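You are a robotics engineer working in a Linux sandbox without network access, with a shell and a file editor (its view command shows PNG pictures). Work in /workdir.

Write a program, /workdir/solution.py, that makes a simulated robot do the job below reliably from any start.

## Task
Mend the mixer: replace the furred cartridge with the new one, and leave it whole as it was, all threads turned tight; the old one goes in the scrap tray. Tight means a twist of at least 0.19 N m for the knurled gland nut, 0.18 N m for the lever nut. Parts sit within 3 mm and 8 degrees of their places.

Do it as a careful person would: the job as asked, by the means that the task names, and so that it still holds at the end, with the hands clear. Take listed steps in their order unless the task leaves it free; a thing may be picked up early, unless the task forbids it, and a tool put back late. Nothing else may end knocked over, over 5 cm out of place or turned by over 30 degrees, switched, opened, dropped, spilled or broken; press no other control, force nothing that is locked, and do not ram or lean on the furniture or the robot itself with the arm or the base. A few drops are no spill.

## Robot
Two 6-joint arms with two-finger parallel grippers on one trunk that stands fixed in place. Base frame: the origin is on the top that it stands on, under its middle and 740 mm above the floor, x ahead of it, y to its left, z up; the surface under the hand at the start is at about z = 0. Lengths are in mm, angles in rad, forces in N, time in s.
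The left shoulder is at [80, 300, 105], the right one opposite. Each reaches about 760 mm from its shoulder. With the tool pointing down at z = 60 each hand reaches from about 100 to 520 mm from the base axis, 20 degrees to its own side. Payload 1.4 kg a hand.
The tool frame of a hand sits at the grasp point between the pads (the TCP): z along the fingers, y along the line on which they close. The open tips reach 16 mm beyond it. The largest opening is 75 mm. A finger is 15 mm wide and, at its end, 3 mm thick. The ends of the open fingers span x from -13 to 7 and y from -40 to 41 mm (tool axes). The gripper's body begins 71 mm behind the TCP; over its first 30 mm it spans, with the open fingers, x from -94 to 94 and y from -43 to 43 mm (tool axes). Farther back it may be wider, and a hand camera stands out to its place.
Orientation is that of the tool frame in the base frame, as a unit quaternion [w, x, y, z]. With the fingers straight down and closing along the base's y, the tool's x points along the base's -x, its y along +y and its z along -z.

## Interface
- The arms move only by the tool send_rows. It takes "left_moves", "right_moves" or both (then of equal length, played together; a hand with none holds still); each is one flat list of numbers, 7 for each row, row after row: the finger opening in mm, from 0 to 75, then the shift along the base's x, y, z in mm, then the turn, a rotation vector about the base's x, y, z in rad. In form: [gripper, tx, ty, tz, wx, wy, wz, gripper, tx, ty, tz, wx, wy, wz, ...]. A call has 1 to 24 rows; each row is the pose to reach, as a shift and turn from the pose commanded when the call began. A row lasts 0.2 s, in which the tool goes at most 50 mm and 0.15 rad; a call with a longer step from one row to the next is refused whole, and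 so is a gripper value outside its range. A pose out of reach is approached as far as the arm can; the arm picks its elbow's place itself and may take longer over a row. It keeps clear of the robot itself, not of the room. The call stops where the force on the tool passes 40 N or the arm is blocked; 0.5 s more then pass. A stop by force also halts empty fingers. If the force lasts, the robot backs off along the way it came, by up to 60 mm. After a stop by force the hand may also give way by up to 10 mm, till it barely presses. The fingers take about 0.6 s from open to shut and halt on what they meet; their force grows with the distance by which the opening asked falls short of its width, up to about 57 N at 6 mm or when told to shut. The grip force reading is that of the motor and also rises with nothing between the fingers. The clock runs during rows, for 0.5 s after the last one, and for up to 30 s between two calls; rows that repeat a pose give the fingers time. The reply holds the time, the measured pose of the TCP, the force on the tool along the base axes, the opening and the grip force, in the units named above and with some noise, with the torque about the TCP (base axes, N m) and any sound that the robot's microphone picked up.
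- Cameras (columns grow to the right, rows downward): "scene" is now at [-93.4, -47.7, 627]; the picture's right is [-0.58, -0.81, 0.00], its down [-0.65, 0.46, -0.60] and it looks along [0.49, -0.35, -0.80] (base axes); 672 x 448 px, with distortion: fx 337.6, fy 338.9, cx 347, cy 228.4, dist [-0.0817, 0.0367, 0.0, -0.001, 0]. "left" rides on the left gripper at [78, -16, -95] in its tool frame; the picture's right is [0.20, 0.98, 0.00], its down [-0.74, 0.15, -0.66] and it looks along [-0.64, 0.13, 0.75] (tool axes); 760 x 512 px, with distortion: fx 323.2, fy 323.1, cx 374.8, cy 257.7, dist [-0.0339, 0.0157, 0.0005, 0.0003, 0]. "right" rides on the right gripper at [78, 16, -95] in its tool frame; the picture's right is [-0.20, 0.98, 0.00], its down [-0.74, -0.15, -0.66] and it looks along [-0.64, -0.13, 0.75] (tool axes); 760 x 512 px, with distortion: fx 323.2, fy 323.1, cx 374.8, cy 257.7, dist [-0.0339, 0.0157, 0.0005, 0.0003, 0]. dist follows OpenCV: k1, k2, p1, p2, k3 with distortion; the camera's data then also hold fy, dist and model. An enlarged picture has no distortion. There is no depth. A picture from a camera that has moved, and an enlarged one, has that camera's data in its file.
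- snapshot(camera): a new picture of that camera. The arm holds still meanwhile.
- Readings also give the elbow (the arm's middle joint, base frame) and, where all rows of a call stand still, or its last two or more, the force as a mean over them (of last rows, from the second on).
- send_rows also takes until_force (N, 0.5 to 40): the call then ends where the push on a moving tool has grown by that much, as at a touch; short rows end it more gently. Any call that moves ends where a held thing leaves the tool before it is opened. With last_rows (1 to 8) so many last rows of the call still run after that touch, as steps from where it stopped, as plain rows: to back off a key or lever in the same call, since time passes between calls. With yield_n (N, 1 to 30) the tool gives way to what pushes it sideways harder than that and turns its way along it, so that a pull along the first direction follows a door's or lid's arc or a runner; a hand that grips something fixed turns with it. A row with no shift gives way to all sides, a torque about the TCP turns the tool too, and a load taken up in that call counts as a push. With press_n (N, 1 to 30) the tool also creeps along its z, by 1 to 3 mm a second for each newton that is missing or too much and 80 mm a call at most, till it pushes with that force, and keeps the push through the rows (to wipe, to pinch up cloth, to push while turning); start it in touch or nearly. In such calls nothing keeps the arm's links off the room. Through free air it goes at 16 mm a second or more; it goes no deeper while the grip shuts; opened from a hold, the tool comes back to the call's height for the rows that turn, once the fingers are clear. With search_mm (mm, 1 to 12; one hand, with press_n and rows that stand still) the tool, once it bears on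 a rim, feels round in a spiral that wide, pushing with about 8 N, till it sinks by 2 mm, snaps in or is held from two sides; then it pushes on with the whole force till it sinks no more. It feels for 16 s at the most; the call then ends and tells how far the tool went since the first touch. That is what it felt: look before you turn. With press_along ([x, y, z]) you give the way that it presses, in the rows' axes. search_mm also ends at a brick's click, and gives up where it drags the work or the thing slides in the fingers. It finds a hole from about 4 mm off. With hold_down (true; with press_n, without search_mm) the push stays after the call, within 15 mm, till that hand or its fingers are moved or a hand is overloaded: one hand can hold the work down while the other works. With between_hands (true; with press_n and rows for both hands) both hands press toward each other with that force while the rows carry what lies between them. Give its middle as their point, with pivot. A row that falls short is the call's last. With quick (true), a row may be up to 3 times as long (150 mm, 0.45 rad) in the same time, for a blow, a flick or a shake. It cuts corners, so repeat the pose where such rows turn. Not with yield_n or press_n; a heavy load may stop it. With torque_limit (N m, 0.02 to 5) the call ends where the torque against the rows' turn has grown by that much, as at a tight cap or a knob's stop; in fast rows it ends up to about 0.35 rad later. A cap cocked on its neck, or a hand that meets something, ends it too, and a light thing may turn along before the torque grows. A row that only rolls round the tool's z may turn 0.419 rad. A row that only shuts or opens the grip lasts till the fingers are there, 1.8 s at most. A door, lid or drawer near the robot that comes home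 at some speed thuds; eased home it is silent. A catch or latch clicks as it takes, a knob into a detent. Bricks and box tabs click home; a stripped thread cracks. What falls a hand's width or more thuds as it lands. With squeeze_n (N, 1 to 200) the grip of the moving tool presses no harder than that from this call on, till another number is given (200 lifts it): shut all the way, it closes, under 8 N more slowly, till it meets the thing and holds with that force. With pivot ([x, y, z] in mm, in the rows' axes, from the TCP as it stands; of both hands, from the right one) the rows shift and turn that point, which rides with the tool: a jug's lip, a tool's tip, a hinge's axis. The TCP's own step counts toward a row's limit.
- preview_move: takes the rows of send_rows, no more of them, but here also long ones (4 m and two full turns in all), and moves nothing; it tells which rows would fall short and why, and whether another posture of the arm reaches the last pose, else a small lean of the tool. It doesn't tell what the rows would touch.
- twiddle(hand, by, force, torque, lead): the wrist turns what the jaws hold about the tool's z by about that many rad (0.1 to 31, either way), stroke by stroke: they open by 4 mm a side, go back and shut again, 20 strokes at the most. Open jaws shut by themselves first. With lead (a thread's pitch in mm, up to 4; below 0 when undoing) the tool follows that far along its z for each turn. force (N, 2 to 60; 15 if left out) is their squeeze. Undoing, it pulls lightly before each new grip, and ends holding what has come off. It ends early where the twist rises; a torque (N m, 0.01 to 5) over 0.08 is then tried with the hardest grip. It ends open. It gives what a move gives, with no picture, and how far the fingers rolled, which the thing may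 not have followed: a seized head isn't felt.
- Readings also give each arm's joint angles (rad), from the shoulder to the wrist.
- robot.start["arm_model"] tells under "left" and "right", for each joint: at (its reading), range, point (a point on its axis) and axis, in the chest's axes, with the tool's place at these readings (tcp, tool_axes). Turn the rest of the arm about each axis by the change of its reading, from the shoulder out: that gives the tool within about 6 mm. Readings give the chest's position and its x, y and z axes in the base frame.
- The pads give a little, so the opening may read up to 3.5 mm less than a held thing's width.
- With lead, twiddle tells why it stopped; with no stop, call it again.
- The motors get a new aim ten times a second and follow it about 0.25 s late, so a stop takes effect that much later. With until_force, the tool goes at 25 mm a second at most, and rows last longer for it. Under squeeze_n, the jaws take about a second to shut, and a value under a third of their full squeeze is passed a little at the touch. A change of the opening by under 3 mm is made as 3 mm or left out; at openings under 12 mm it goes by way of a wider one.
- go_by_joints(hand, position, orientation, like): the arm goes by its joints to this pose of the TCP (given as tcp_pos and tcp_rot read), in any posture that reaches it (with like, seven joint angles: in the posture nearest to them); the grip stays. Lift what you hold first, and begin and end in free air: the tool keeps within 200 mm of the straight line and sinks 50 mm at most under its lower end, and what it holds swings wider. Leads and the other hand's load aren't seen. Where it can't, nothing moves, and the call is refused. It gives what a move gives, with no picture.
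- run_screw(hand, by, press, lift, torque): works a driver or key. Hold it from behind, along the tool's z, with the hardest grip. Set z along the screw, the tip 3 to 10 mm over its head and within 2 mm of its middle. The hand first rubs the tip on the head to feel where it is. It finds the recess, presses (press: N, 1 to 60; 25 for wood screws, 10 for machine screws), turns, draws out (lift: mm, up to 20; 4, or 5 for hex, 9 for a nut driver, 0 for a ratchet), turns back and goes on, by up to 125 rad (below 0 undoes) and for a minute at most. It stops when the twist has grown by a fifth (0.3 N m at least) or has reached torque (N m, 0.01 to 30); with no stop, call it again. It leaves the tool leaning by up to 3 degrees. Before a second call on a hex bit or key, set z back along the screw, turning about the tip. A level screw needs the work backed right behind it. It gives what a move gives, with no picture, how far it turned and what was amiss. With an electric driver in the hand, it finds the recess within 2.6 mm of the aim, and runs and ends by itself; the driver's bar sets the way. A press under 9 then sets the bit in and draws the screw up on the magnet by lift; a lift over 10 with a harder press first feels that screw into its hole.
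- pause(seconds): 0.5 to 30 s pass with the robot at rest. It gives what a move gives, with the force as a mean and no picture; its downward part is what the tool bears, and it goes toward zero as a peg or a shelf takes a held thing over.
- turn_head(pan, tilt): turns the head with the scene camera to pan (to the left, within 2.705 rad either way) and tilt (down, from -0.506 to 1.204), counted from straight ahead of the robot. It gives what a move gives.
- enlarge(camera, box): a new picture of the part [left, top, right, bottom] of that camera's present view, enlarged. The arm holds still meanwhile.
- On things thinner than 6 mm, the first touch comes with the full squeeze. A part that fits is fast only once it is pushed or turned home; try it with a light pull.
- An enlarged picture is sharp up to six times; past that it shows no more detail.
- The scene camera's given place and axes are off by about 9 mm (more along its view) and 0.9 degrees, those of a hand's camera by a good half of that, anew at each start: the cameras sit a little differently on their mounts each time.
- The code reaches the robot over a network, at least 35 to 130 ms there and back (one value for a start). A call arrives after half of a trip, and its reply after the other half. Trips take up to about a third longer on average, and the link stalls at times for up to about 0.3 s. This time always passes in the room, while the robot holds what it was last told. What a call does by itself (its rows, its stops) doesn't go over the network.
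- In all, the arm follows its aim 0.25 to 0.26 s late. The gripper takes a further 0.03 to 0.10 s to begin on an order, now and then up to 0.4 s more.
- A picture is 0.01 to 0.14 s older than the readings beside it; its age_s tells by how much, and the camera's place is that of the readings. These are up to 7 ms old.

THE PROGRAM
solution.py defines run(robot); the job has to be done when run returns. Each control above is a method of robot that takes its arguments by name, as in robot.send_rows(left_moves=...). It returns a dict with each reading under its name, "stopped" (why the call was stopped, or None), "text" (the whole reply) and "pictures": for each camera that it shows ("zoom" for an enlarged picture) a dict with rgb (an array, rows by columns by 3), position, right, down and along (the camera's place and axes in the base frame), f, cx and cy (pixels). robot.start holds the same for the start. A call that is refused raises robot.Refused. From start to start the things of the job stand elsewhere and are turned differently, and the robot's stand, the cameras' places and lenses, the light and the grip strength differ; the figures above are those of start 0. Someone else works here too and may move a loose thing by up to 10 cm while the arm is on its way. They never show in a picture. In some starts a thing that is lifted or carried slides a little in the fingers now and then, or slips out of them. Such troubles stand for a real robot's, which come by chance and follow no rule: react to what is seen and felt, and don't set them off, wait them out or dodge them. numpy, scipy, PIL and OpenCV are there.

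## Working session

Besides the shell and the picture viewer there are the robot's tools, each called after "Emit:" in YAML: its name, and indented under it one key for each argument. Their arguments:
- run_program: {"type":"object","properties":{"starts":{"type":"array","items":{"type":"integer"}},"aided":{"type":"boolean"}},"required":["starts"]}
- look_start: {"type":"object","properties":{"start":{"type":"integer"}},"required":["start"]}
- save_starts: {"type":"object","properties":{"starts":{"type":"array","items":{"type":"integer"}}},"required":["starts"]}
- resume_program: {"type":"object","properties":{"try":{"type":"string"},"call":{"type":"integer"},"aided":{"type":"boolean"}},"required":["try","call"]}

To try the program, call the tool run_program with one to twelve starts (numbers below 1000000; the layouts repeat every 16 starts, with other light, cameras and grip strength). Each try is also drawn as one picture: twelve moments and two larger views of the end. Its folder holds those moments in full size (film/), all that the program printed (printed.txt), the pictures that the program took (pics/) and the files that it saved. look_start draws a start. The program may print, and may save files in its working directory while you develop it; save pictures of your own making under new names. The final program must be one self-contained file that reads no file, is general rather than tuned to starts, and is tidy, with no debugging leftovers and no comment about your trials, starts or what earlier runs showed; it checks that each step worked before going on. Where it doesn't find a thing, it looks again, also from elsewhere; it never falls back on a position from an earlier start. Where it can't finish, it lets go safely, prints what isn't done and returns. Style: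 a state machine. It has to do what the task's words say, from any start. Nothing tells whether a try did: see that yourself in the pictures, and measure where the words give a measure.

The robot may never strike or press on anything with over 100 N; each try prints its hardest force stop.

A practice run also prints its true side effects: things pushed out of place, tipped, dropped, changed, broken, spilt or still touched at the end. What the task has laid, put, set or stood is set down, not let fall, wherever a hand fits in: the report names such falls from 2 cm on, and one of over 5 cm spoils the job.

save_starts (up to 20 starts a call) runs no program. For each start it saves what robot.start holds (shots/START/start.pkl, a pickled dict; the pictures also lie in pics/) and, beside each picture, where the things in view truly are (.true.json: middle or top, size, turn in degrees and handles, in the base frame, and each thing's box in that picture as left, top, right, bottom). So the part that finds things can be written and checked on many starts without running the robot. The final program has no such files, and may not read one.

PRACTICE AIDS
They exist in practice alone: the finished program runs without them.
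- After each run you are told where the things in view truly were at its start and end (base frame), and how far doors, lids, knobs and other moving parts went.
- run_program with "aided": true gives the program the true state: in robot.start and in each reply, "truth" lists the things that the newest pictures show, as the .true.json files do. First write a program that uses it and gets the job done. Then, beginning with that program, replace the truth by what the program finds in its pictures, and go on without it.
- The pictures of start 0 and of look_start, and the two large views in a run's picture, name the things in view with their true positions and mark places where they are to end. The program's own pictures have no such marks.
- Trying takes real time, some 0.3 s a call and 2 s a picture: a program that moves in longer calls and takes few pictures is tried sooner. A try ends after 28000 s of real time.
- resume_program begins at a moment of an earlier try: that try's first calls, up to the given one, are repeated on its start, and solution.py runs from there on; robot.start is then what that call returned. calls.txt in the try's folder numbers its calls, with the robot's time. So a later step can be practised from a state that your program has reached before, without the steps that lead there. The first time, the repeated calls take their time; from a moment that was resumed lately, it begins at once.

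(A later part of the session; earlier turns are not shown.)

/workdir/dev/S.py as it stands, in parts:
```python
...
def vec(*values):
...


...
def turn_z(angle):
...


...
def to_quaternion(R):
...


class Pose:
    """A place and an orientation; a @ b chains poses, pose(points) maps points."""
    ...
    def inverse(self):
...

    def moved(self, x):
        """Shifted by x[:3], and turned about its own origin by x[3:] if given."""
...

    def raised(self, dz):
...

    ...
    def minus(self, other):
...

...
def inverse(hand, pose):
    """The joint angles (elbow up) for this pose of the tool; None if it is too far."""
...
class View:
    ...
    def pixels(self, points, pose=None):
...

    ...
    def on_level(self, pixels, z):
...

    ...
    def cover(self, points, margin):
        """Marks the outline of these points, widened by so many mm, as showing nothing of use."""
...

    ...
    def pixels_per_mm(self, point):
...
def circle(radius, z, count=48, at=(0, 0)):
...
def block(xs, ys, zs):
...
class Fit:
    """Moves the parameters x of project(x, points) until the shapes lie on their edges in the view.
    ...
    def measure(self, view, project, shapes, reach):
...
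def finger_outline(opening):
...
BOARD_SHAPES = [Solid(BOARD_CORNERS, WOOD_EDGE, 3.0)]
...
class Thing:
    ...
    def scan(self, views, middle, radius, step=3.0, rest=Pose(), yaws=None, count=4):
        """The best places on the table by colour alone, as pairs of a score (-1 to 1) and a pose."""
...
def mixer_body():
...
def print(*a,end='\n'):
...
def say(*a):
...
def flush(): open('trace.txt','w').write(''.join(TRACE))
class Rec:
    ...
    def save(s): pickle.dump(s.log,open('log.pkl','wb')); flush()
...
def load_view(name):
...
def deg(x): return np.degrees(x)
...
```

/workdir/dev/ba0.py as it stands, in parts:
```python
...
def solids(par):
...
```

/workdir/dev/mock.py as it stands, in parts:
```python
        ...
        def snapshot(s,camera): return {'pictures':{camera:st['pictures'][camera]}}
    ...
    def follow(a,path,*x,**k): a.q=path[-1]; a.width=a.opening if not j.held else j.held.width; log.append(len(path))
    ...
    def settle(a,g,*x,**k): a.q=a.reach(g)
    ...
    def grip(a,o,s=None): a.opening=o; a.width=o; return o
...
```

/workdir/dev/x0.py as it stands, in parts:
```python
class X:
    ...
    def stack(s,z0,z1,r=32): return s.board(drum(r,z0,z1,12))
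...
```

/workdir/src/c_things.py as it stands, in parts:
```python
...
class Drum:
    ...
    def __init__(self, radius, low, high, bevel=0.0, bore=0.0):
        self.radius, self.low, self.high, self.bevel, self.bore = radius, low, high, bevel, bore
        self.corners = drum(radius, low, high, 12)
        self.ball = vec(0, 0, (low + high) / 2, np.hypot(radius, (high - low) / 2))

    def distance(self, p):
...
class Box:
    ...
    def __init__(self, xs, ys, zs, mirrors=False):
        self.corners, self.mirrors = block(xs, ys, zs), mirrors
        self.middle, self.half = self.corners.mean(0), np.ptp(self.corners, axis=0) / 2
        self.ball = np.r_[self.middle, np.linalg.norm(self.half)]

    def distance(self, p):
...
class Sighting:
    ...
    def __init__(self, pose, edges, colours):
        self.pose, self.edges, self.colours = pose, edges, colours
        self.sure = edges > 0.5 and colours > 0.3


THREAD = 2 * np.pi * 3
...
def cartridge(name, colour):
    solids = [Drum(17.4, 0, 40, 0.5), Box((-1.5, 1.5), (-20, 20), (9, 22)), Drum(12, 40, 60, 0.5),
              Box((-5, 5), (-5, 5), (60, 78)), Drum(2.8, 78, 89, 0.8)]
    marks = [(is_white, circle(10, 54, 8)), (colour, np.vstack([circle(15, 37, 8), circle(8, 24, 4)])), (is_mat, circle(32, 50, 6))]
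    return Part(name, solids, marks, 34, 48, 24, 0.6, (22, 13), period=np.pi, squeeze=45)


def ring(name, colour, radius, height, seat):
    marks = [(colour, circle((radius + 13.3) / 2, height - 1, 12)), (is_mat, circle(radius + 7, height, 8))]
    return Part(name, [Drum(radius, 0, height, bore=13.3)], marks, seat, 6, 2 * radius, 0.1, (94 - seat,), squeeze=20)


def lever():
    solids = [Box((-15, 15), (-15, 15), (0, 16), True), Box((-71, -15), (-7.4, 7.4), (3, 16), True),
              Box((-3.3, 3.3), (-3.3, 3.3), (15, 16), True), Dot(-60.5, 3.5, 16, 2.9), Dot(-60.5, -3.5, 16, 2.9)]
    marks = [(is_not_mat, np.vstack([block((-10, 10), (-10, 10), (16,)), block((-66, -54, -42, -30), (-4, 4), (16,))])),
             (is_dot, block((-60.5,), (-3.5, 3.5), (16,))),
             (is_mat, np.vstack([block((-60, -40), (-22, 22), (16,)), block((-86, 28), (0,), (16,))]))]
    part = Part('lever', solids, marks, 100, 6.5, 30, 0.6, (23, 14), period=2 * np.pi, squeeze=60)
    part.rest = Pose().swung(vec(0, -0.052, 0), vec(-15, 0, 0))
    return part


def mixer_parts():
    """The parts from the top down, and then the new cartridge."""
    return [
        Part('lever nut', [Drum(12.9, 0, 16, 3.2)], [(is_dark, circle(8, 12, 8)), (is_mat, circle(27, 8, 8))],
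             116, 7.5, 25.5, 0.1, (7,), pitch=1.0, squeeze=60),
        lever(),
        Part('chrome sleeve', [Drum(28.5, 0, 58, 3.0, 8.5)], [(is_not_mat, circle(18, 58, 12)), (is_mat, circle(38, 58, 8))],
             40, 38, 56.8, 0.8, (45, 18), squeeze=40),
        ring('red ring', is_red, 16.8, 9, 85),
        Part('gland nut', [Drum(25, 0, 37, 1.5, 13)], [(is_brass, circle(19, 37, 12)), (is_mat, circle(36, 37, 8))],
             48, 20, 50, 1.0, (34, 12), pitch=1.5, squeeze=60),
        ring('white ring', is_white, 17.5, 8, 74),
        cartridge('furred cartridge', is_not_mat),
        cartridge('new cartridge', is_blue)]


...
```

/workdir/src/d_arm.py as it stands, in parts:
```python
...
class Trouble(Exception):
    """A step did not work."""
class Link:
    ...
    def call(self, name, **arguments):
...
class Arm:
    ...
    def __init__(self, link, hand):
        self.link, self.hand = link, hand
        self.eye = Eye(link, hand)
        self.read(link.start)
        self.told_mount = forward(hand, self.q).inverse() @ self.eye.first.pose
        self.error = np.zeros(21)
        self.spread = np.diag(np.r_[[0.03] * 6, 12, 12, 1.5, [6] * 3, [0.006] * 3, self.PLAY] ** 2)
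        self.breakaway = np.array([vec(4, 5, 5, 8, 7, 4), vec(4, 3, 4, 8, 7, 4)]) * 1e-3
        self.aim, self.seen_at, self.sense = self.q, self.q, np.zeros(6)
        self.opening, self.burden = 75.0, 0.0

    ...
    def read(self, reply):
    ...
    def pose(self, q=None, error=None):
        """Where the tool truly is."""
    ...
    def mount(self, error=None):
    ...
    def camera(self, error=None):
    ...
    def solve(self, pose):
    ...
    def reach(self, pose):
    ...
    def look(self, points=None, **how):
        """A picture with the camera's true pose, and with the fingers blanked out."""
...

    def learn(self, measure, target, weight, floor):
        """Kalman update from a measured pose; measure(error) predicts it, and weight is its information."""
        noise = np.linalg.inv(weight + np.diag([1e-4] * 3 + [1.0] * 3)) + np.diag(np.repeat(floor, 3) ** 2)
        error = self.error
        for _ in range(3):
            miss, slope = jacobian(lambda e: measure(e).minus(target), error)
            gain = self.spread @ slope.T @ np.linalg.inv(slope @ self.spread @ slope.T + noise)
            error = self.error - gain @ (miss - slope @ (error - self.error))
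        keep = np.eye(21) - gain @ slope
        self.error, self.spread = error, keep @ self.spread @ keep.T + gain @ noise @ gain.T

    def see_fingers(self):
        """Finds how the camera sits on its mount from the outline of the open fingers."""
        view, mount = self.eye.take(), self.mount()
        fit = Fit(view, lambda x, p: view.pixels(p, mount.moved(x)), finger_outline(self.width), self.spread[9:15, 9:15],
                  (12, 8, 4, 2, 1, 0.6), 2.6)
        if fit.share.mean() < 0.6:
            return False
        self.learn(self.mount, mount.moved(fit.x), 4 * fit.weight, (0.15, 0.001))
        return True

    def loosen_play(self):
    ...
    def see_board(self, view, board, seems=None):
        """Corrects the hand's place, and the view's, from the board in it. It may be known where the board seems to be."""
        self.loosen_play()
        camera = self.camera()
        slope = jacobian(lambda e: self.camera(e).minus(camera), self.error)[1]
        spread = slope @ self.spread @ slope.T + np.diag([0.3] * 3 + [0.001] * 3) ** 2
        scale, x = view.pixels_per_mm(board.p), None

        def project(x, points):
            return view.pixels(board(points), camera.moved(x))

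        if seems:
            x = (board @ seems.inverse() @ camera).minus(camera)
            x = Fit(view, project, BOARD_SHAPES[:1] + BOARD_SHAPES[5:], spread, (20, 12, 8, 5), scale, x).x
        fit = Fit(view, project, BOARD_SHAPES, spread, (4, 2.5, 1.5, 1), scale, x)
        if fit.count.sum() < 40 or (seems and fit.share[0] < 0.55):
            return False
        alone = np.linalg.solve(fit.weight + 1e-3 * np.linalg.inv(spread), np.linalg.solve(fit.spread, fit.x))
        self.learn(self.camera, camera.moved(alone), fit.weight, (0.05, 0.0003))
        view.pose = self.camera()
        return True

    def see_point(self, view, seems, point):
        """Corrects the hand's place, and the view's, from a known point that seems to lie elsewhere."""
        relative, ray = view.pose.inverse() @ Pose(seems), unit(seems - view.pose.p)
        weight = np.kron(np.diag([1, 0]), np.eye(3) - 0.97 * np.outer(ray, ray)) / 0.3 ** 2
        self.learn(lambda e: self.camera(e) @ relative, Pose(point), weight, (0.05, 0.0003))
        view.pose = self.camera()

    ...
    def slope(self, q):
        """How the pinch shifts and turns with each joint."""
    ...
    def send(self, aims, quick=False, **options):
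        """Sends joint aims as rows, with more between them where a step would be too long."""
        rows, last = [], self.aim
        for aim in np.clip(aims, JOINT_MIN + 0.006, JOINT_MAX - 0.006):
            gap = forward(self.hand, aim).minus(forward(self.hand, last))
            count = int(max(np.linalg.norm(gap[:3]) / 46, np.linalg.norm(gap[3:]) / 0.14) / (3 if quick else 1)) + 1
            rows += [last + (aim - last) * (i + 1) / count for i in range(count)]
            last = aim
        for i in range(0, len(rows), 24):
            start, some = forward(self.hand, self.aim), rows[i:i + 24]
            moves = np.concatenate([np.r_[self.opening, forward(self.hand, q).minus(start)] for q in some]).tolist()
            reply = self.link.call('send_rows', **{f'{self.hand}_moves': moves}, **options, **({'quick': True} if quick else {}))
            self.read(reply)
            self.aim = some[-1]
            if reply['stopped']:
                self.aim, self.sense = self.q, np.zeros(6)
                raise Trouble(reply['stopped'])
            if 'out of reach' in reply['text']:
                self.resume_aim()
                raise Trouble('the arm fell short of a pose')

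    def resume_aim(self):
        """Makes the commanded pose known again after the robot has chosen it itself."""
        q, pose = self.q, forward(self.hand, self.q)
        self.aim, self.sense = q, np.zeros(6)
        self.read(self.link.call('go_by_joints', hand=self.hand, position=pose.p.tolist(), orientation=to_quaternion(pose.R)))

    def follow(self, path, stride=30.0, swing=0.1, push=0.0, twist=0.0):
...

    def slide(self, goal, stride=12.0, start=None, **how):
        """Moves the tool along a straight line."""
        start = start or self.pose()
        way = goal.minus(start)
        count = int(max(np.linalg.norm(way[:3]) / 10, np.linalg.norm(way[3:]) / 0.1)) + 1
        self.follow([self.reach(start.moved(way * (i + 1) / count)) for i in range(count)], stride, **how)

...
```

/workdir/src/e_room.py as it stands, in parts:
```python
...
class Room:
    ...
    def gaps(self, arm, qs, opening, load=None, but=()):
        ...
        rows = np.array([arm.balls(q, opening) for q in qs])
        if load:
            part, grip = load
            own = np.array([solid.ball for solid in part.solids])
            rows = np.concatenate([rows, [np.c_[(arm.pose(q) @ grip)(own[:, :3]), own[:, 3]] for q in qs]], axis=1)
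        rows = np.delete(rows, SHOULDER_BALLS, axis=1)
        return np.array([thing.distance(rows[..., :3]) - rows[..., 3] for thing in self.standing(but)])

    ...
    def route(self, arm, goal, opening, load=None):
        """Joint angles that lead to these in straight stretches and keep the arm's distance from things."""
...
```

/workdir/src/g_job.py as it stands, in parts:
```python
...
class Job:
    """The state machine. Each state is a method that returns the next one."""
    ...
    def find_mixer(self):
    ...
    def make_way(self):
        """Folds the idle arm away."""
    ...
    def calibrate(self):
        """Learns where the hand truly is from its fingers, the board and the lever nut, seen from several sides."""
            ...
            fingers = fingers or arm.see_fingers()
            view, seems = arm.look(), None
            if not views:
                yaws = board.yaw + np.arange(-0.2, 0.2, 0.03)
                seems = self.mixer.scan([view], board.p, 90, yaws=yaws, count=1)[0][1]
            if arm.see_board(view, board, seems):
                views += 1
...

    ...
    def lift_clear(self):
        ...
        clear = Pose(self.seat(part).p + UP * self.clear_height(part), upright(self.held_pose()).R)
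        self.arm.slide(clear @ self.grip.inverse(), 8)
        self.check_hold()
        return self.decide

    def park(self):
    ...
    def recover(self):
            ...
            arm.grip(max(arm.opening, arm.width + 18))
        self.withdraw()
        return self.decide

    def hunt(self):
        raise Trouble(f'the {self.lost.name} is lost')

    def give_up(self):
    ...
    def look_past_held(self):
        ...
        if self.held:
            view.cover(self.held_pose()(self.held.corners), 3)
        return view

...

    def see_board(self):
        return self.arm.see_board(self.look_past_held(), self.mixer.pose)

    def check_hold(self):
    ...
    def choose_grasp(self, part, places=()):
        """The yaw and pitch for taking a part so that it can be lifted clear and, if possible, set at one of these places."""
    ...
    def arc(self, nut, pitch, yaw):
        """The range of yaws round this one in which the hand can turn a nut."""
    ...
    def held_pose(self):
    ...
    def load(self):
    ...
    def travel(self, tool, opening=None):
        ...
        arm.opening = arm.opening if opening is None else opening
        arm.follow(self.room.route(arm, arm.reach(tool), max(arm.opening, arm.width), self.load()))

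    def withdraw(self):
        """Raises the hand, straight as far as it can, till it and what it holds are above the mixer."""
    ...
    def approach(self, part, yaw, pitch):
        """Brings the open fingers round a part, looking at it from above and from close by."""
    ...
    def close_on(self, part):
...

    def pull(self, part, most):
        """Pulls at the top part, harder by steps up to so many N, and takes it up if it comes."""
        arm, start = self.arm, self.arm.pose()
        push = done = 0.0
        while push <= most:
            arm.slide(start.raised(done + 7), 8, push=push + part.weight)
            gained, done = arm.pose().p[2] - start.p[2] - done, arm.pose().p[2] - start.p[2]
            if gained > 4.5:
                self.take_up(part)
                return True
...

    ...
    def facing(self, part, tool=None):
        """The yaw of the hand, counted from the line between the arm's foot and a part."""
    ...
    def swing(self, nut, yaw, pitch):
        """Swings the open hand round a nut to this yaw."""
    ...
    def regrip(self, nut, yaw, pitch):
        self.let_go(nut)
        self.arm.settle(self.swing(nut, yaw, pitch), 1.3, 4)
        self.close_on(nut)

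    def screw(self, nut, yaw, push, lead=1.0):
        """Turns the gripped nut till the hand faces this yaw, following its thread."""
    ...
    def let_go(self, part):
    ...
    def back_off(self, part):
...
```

```bash
cd /workdir; cat dev/t6.py; cat > dev/t9.py <<'E'
import sys; sys.path.insert(0,'dev')
from S import *
from builtins import print
ims=[]
for run,n in ('025_start0',6),('025_start13',9),('025_start5',11):
    v=load_view('runs/%s/v%04d'%(run,n)); m=mixer_body()
    sc,P=m.scan([v],v.on_level(v.centre,0),260,count=1)[0]
    print(run,sc,P.p,deg(P.yaw))
    im=np.clip(v.image,0,255).astype(np.uint8).copy()
    sp=np.diag([20]*3+[.04]*3)**2; cam=v.pose; best=None
    for Q in P,P@Pose(R=turn_z(np.pi)):
        pr=lambda x,p:v.pixels(Q(p),cam.moved(x)); s=v.pixels_per_mm(P.p)
        x=Fit(v,pr,BOARD_SHAPES[:1]+BOARD_SHAPES[5:],sp,(20,12,8,5),s).x
        f=Fit(v,pr,BOARD_SHAPES,sp,(4,2.5,1.5,1),s,x); print(f.count,f.share,f.x*D)
        if best is None or f.count.sum()>best.count.sum(): best=f
    for p in best.seen: cv2.circle(im,tuple(np.int32(p)),1,(255,0,255),-1)
    ims.append(cv2.resize(im[:330,100:660,::-1],None,fx=1.15,fy=1.15))
cv2.imwrite('/tmp/m.png',np.hstack(ims))
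E
python3 dev/t9.py
```

```text
import sys; sys.path.insert(0,'dev')
from lg import *
import glob
def board_of(run):
    f=sorted(glob.glob('runs/%s/s0*.jpg'%run)); return sharpen_board(load_view(f[1]),board_in_scene(load_view(f[0]),mixer_body()))
if __name__=='__main__':
  run=sys.argv[1]; B=board_of(run); ims=[]
  for z in (115,116,117):
    row=[]
    for n in sys.argv[2:]:
        v=load_view('runs/%s/v%04d'%(run,int(n))); xs=np.arange(-80,20,.2); ys=np.arange(-20,20,.2)
        g=np.stack(np.meshgrid(xs,ys,float(z)),-1)[:,:,0]; im=np.clip(v.colours(v.pixels(B(g)))*1.3,0,255).astype(np.uint8)[...,::-1].copy()
        for x in range(-80,20,10): cv2.line(im,((x+80)*5,0),((x+80)*5,200),(0,255,255),1)
        for y in (-15,-7,0,7,15): cv2.line(im,(0,(y+20)*5),(500,(y+20)*5),(0,255,255),1)
        row.append(im)
    ims.append(np.hstack(row))
  cv2.imwrite('/tmp/m.png',np.vstack(ims))
025_start0 0.44221628 [263.01 -69.04   0.  ] 1.8357326817658237
[95 16  9 23  0  0 27] [0.45 0.7  0.39 1.   0.   0.   0.71] [14.38  0.93  3.75 -0.47  2.21  2.49]
[101   0  23   9  13   0   1] [0.47 0.   1.   0.39 0.57 0.   0.03] [12.68 -0.79  1.75 -0.13  1.8   2.55]
025_start13 0.74156344 [ 296.62 -199.17    0.  ] 0.0
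[177  16   7  21  15  33  11] [0.83 0.7  0.3  0.91 0.65 0.87 0.29] [-7.11 -1.43 -3.53  0.12 -0.86  0.87]
[176  16  21   6  16   0   0] [0.82 0.7  0.91 0.26 0.7  0.   0.  ] [-6.84 -2.13 -3.02  0.24 -0.78  0.91]
025_start5 0.4467331 [189.03  81.29   0.  ] 45.8933170441456
[103   0  11  21   0   0  32] [0.57 0.   0.48 0.91 0.   0.   0.84] [ 3.24 -3.49  1.52  0.8  -0.04  1.7 ]
[118   0  10   0   0   0   0] [0.66 0.   0.43 0.   0.   0.   0.  ] [ 5.09 -0.96  2.61  0.35  0.5   1.76]
```

View /tmp/m.png

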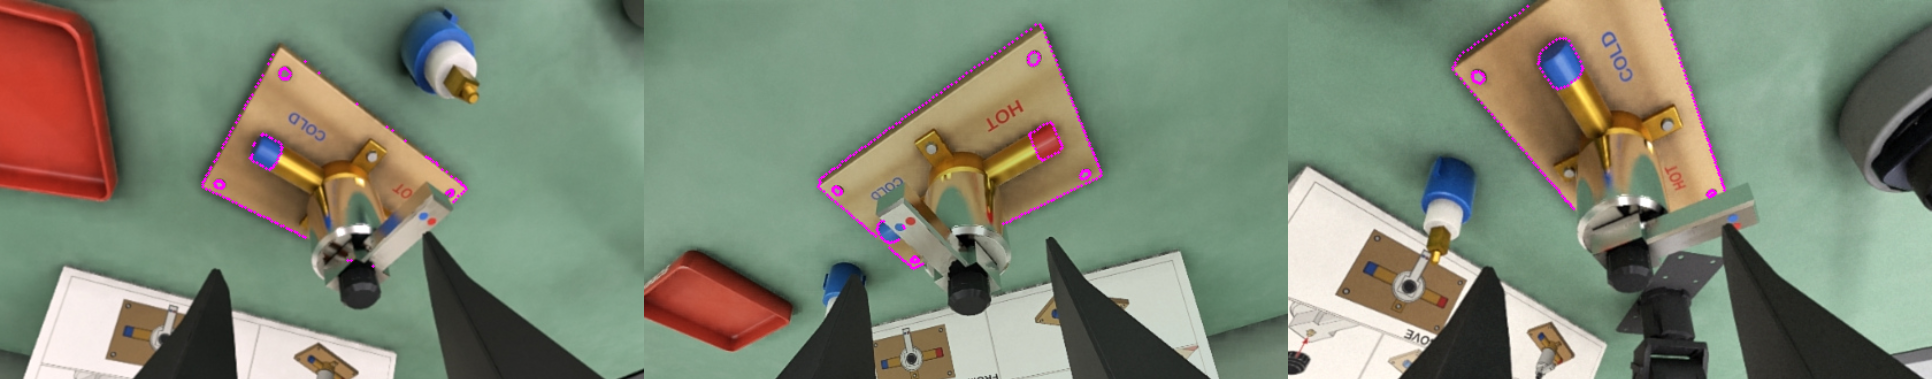

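```bash
cd /workdir; cp -r src dev/src_v2; python3 - <<'E'
def sub(p,a,b,n=1):
    s=open(p).read(); assert s.count(a)>=1,(p,a); open(p,'w').write(s.replace(a,b) if n==0 else s.replace(a,b,n))
A='src/d_arm.py'
sub(A,"[6] * 3, [0.006] * 3, self.PLAY","[7] * 3, [0.011] * 3, self.PLAY")
sub(A,'''        """Kalman update from a measured pose; measure(error) predicts it, and weight is its information."""''',
'''        """Kalman update from a measured pose, if that is credible; measure(error) predicts it, and weight is its information."""''')
sub(A,'''            gain = self.spread @ slope.T @ np.linalg.inv(slope @ self.spread @ slope.T + noise)
            error = self.error - gain @ (miss - slope @ (error - self.error))
        keep = np.eye(21) - gain @ slope
        self.error, self.spread = error, keep @ self.spread @ keep.T + gain @ noise @ gain.T
''','''            surprise, trust = miss - slope @ (error - self.error), np.linalg.inv(slope @ self.spread @ slope.T + noise)
            gain = self.spread @ slope.T @ trust
            error = self.error - gain @ surprise
        print('chi %.1f' % (surprise @ trust @ surprise), end=' ')
        if surprise @ trust @ surprise > most:
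            return False
        keep = np.eye(21) - gain @ slope
        self.error, self.spread = error, keep @ self.spread @ keep.T + gain @ noise @ gain.T
        return True
''')
sub(A,"def learn(self, measure, target, weight, floor):","def learn(self, measure, target, weight, floor, most=80.0):")
sub(A,'''        fit = Fit(view, lambda x, p: view.pixels(p, mount.moved(x)), finger_outline(self.width), self.spread[9:15, 9:15],
                  (12, 8, 4, 2, 1, 0.6), 2.6)
        if fit.share.mean() < 0.6:
            return False
        self.learn(self.mount, mount.moved(fit.x), 4 * fit.weight, (0.15, 0.001))
        return True
''','''        fit = Fit(view, lambda x, p: view.pixels(p, mount.moved(x)), finger_outline(self.width), np.diag([15] * 3 + [0.025] * 3) ** 2,
                  (16, 12, 8, 4, 2, 1, 0.6), 2.6)
        return fit.share.mean() > 0.75 and self.learn(self.mount, mount.moved(fit.x), 4 * fit.weight, (0.15, 0.001))
''')
sub(A,'''        if seems:
            x = (board @ seems.inverse() @ camera).minus(camera)
            x = Fit(view, project, BOARD_SHAPES[:1] + BOARD_SHAPES[5:], spread, (20, 12, 8, 5), scale, x).x
        fit = Fit(view, project, BOARD_SHAPES, spread, (4, 2.5, 1.5, 1), scale, x)
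        if fit.count.sum() < 40 or (seems and fit.share[0] < 0.55):
            return False
        alone = np.linalg.solve(fit.weight + 1e-3 * np.linalg.inv(spread), np.linalg.solve(fit.spread, fit.x))
        self.learn(self.camera, camera.moved(alone), fit.weight, (0.05, 0.0003))
        view.pose = self.camera()
        return True
''','''        if seems:
            x = (board @ seems.inverse() @ camera).minus(camera)
            x = Fit(view, project, BOARD_SHAPES[:1] + BOARD_SHAPES[5:], 4 * spread, (20, 14, 10, 7, 5, 4), scale, x).x
        fit = Fit(view, project, BOARD_SHAPES, 4 * spread, (4, 2.5, 1.5, 1), scale, x)
        print('board', fit.count.sum(), '%.2f' % fit.share[0], end=' ')
        if fit.count.sum() < 40 or fit.share[0] < 0.55:
            return not seems and self.see_board(view, board, board)
        alone = np.linalg.solve(fit.weight + 1e-3 * np.linalg.inv(spread), np.linalg.solve(fit.spread, fit.x))
        learnt = self.learn(self.camera, camera.moved(alone), fit.weight, (0.05, 0.0003))
        view.pose = self.camera()
        return learnt
''')
sub(A,"Pose(point), weight, (0.05, 0.0003))","Pose(point), weight, (0.2, 0.0003), 12.0)")
sub(A,'''        self.read(self.link.call('go_by_joints', hand=self.hand, position=pose.p.tolist(), orientation=to_quaternion(pose.R)))
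''','''        self.read(self.link.call('go_by_joints', hand=self.hand, position=pose.p.tolist(), orientation=to_quaternion(pose.R),
                                 like=np.insert(q, 2, 0).tolist()))
        self.adrift = False
''')
sub(A,'''            if reply['stopped']:
                self.aim, self.sense = self.q, np.zeros(6)
                raise Trouble(reply['stopped'])
            if 'out of reach' in reply['text']:
                self.resume_aim()
                raise Trouble('the arm fell short of a pose')
''','''            if reply['stopped'] or 'out of reach' in reply['text']:
                self.aim, self.sense, self.adrift = self.q, np.zeros(6), True
                raise Trouble(reply['stopped'] or 'the arm fell short of a pose')
''')
sub(A,"self.opening, self.burden = 75.0, 0.0","self.opening, self.burden, self.adrift = 75.0, 0.0, False")
sub(A,'''"""Makes the commanded pose known again after the robot has chosen it itself."""''','''"""Makes the commanded pose known again, in free air, after a stop has left it adrift."""''')
sub(A,'''    def slide(self, goal''','''    def check_arrival(self, goal):
        miss = self.pose().minus(goal)
        if np.linalg.norm(miss[:3]) > 14 or np.linalg.norm(miss[3:]) > 0.12:
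            raise Trouble('something holds the hand back')

    def slide(self, goal''')
J='src/g_job.py'
sub(J,'''        arm.follow(self.room.route(arm, arm.reach(tool), max(arm.opening, arm.width), self.load()))
''','''        arm.follow(self.room.route(arm, arm.reach(tool), max(arm.opening, arm.width), self.load()))
        arm.check_arrival(tool)
''')
sub(J,'''        self.withdraw()
        return self.decide

    def hunt''','''        self.withdraw()
        if arm.adrift:
            arm.resume_aim()
        return self.decide

    def hunt''')
sub(J,'''    def pull(self, part, most):
        """Pulls at the top part, harder by steps up to so many N, and takes it up if it comes."""
        arm, start = self.arm, self.arm.pose()
        push = done = 0.0
        while push <= most:
            arm.slide(start.raised(done + 7), 8, push=push + part.weight)
            gained, done = arm.pose().p[2] - start.p[2] - done, arm.pose().p[2] - start.p[2]
            if gained > 4.5:
''','''    def pull(self, part, most):
        """Pulls at the top part, harder by steps up to so many N, and takes it up if it comes."""
        arm, start = self.arm, self.arm.pose()
        push = done = 0.0
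        while push <= most:
            arm.slide(start.raised(done + 7), 8, push=push + part.weight)
            gained, done = arm.pose().p[2] - start.p[2] - done, arm.pose().p[2] - start.p[2]
            if done > 4.5 + push / 2 and (arm.force[2] > -8 or done > part.gates[-1] + 3):
''')
sub(J,'''        self.arm.slide(clear @ self.grip.inverse(), 8)
''','''        self.arm.slide(clear @ self.grip.inverse(), 8)
        if self.held_pose().p[2] < clear.p[2] - 6:
            raise Trouble(f'the {part.name} does not come clear')
''')
sub(J,'''        self.arm.settle(self.swing(nut, yaw, pitch), 1.3, 4)
''','''        tool = self.swing(nut, yaw, pitch)
        self.see_board()
        self.arm.settle(tool, 1.2, 4)
''')
sub(J,'''            view.cover(self.held_pose()(self.held.corners), 3)
''','''            view.cover(self.held_pose()(self.held.corners), 3)
''')
sub(J,'''    def see_board(self):
        return self.arm.see_board(self.look_past_held(), self.mixer.pose)
''','''    def see_board(self, view=None, seems=None):
        """Corrects the hand's place from what shows of the mixer's board."""
        view = view or self.look_past_held()
        blind = view.blind.copy()
        for thing in [self.mixer, *self.stack]:
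            for solid in thing.solids[2 * (thing is self.mixer):]:
                view.cover(thing.pose(solid.corners), 2)
        seen = self.arm.see_board(view, self.mixer.pose, seems)
        view.blind = blind
        return seen
''')
sub(J,'''            view, seems = arm.look(), None
''','''            view, seems = arm.look(), board
''')
sub(J,"if arm.see_board(view, board, seems):","if self.see_board(view, seems):")
T='src/c_things.py'
sub(T,"self.sure = edges > 0.5 and colours > 0.3","self.sure = edges > 0.75 or (edges > 0.5 and colours > 0.3)")
sub(T,"seat, 6, 2 * radius, 0.1","seat, height - 1.2, 2 * radius, 0.1")
sub(T,"marks, 34, 48, 24","marks, 34, 50, 24")
sub(T,"marks, 100, 6.5, 30","marks, 100, 7.5, 30")
sub(T,"116, 7.5, 25.5","116, 8.3, 25.5")
sub(T,'''        self.ball = vec(0, 0, (low + high) / 2, np.hypot(radius, (high - low) / 2))
''','''        self.skin = np.vstack([circle(r, z, count) for z in np.linspace(low, high, int((high - low) / 25) + 2)
                               for r, count in ((radius, int(radius / 3) + 3), (radius / 2, 3))])
''')
sub(T,'''        self.ball = np.r_[self.middle, np.linalg.norm(self.half)]
''','''        self.skin = block(*(np.linspace(a, b, min(int((b - a) / 15), 5) + 2) for a, b in (xs, ys, zs)))
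''')
R='src/e_room.py'
sub(R,'''            own = np.array([solid.ball for solid in part.solids])
            rows = np.concatenate([rows, [np.c_[(arm.pose(q) @ grip)(own[:, :3]), own[:, 3]] for q in qs]], axis=1)
''','''            skin = np.vstack([solid.skin for solid in part.solids])
            rows = np.concatenate([rows, [np.c_[(arm.pose(q) @ grip)(skin), np.full(len(skin), 2)] for q in qs]], axis=1)
''')
E
cat > dev/e14.py <<'E'


def run(robot):
    r=Rec(robot); j=Job(r); a=None
    try:
        j.find_mixer(); j.make_way(); j.calibrate(); a=j.arm; nut=j.stack[-1]
        j.approach(nut,*j.choose_grasp(nut)); j.close_on(nut)
        mid,pitch=j.choose_grasp(nut); low,high=j.arc(nut,pitch,mid); j.regrip(nut,low,pitch)
        def note(tag):
            tz=a.torque[2]; r.snapshot(camera=a.hand); t=r.truth
            print('D',tag,'%.2f %.2f'%(nut.wound,tz),t['lever nut']['yaw'],t['mixer lever']['yaw'],t['lever nut']['centre'][2],t['mixer lever']['centre'][2],a.width); flush()
        note('start')
        for i in range(60):
            if j.facing(nut)+.1>high: break
            j.screw(nut,j.facing(nut)+(0.02*(i+1) if i<5 else .1 if i<14 else .2),-1.0); note('undo')
        nut.tight=False; tz=0; step=.2
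        for i in range(130):
            if j.facing(nut)-step<low: j.regrip(nut,high,pitch)
            j.screw(nut,j.facing(nut)-step,-2.0); tz=a.torque[2]; note('do'); step=0.1+max(tz-.35,0)/8 if tz>.15 else .2
            if tz>0.9 or nut.wound>THREAD+7: break
        j.let_go(nut); j.back_off(nut)
    except Exception as e: say('EXC',repr(e),traceback.format_exc()[-400:])
    finally: r.save()
E
dev/build.sh dev/w.py dev/e14.py; python3 dev/mock.py 0 2 | cut -c1-100; grep -n "def see_board" dev/w.py dev/mock.py
```

```text
Traceback (most recent call last):
  File "/workdir/dev/mock.py", line 65, in <module>
    for i in (map(int,sys.argv[1:]) if sys.argv[1:] else range(16)): go(i,len(sys.argv)>1)
                                                                     ~~^^^^^^^^^^^^^^^^^^^
  File "/workdir/dev/mock.py", line 56, in go
    while state: state=state()
                       ~~~~~^^
  File "/workdir/dev/S.py", line 1315, in calibrate
    if self.see_board(view, seems):
       ~~~~~~~~~~~~~~^^^^^^^^^^^^^
TypeError: go.<locals>.<lambda>() takes 1 positional argument but 3 were given
```

```bash
cd /workdir && ls && wc -l src/*.py && ls dev && cat dev/build.sh
```

```text
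dev
pics
runs
shots
solution.py
src
start0
  183 src/a_geom.py
  280 src/b_vision.py
  278 src/c_things.py
  298 src/d_arm.py
   96 src/e_room.py
   70 src/f_sight.py
  710 src/g_job.py
    4 src/z_main.py
 1919 total
L.py
S.py
am0.py
an1.py
an2.py
an3.py
an4.py
an5.py
an6.py
ba0.py
ba004.pkl
build.sh
cam.py
cm.py
e1.py
e10.py
e11.py
e12.py
e13.py
e14.py
e2.py
e3.py
e4.py
e5.py
e6.py
e7.py
e8.py
e9.py
edge.py
fing0.py
fing1.py
fr.py
fr2.py
fr3.py
harness.py
kin.py
kin0.py
lg.py
lib0.py
lib1.py
mock.py
mock2.py
mont.py
old_c_arm.py
ov.py
plot.py
src_v1
src_v2
t1.py
t2.py
t3.py
t4.py
t5.py
t6.py
t7.py
t8.py
t9.py
tq.py
tr.sh
w.py
x0.py
#!/bin/sh
# usage: [STATE=file BASE=n] build.sh files...
cd /workdir; cat src/[a-y]_*.py dev/harness.py > dev/S.py; cat dev/S.py "$@" > solution.py
if [ -n "$STATE" ]; then echo "STATE='$(base64 -w0 $STATE)'" >> solution.py; else echo "STATE=None" >> solution.py; fi
echo "BASE=${BASE:-0}" >> solution.py
```

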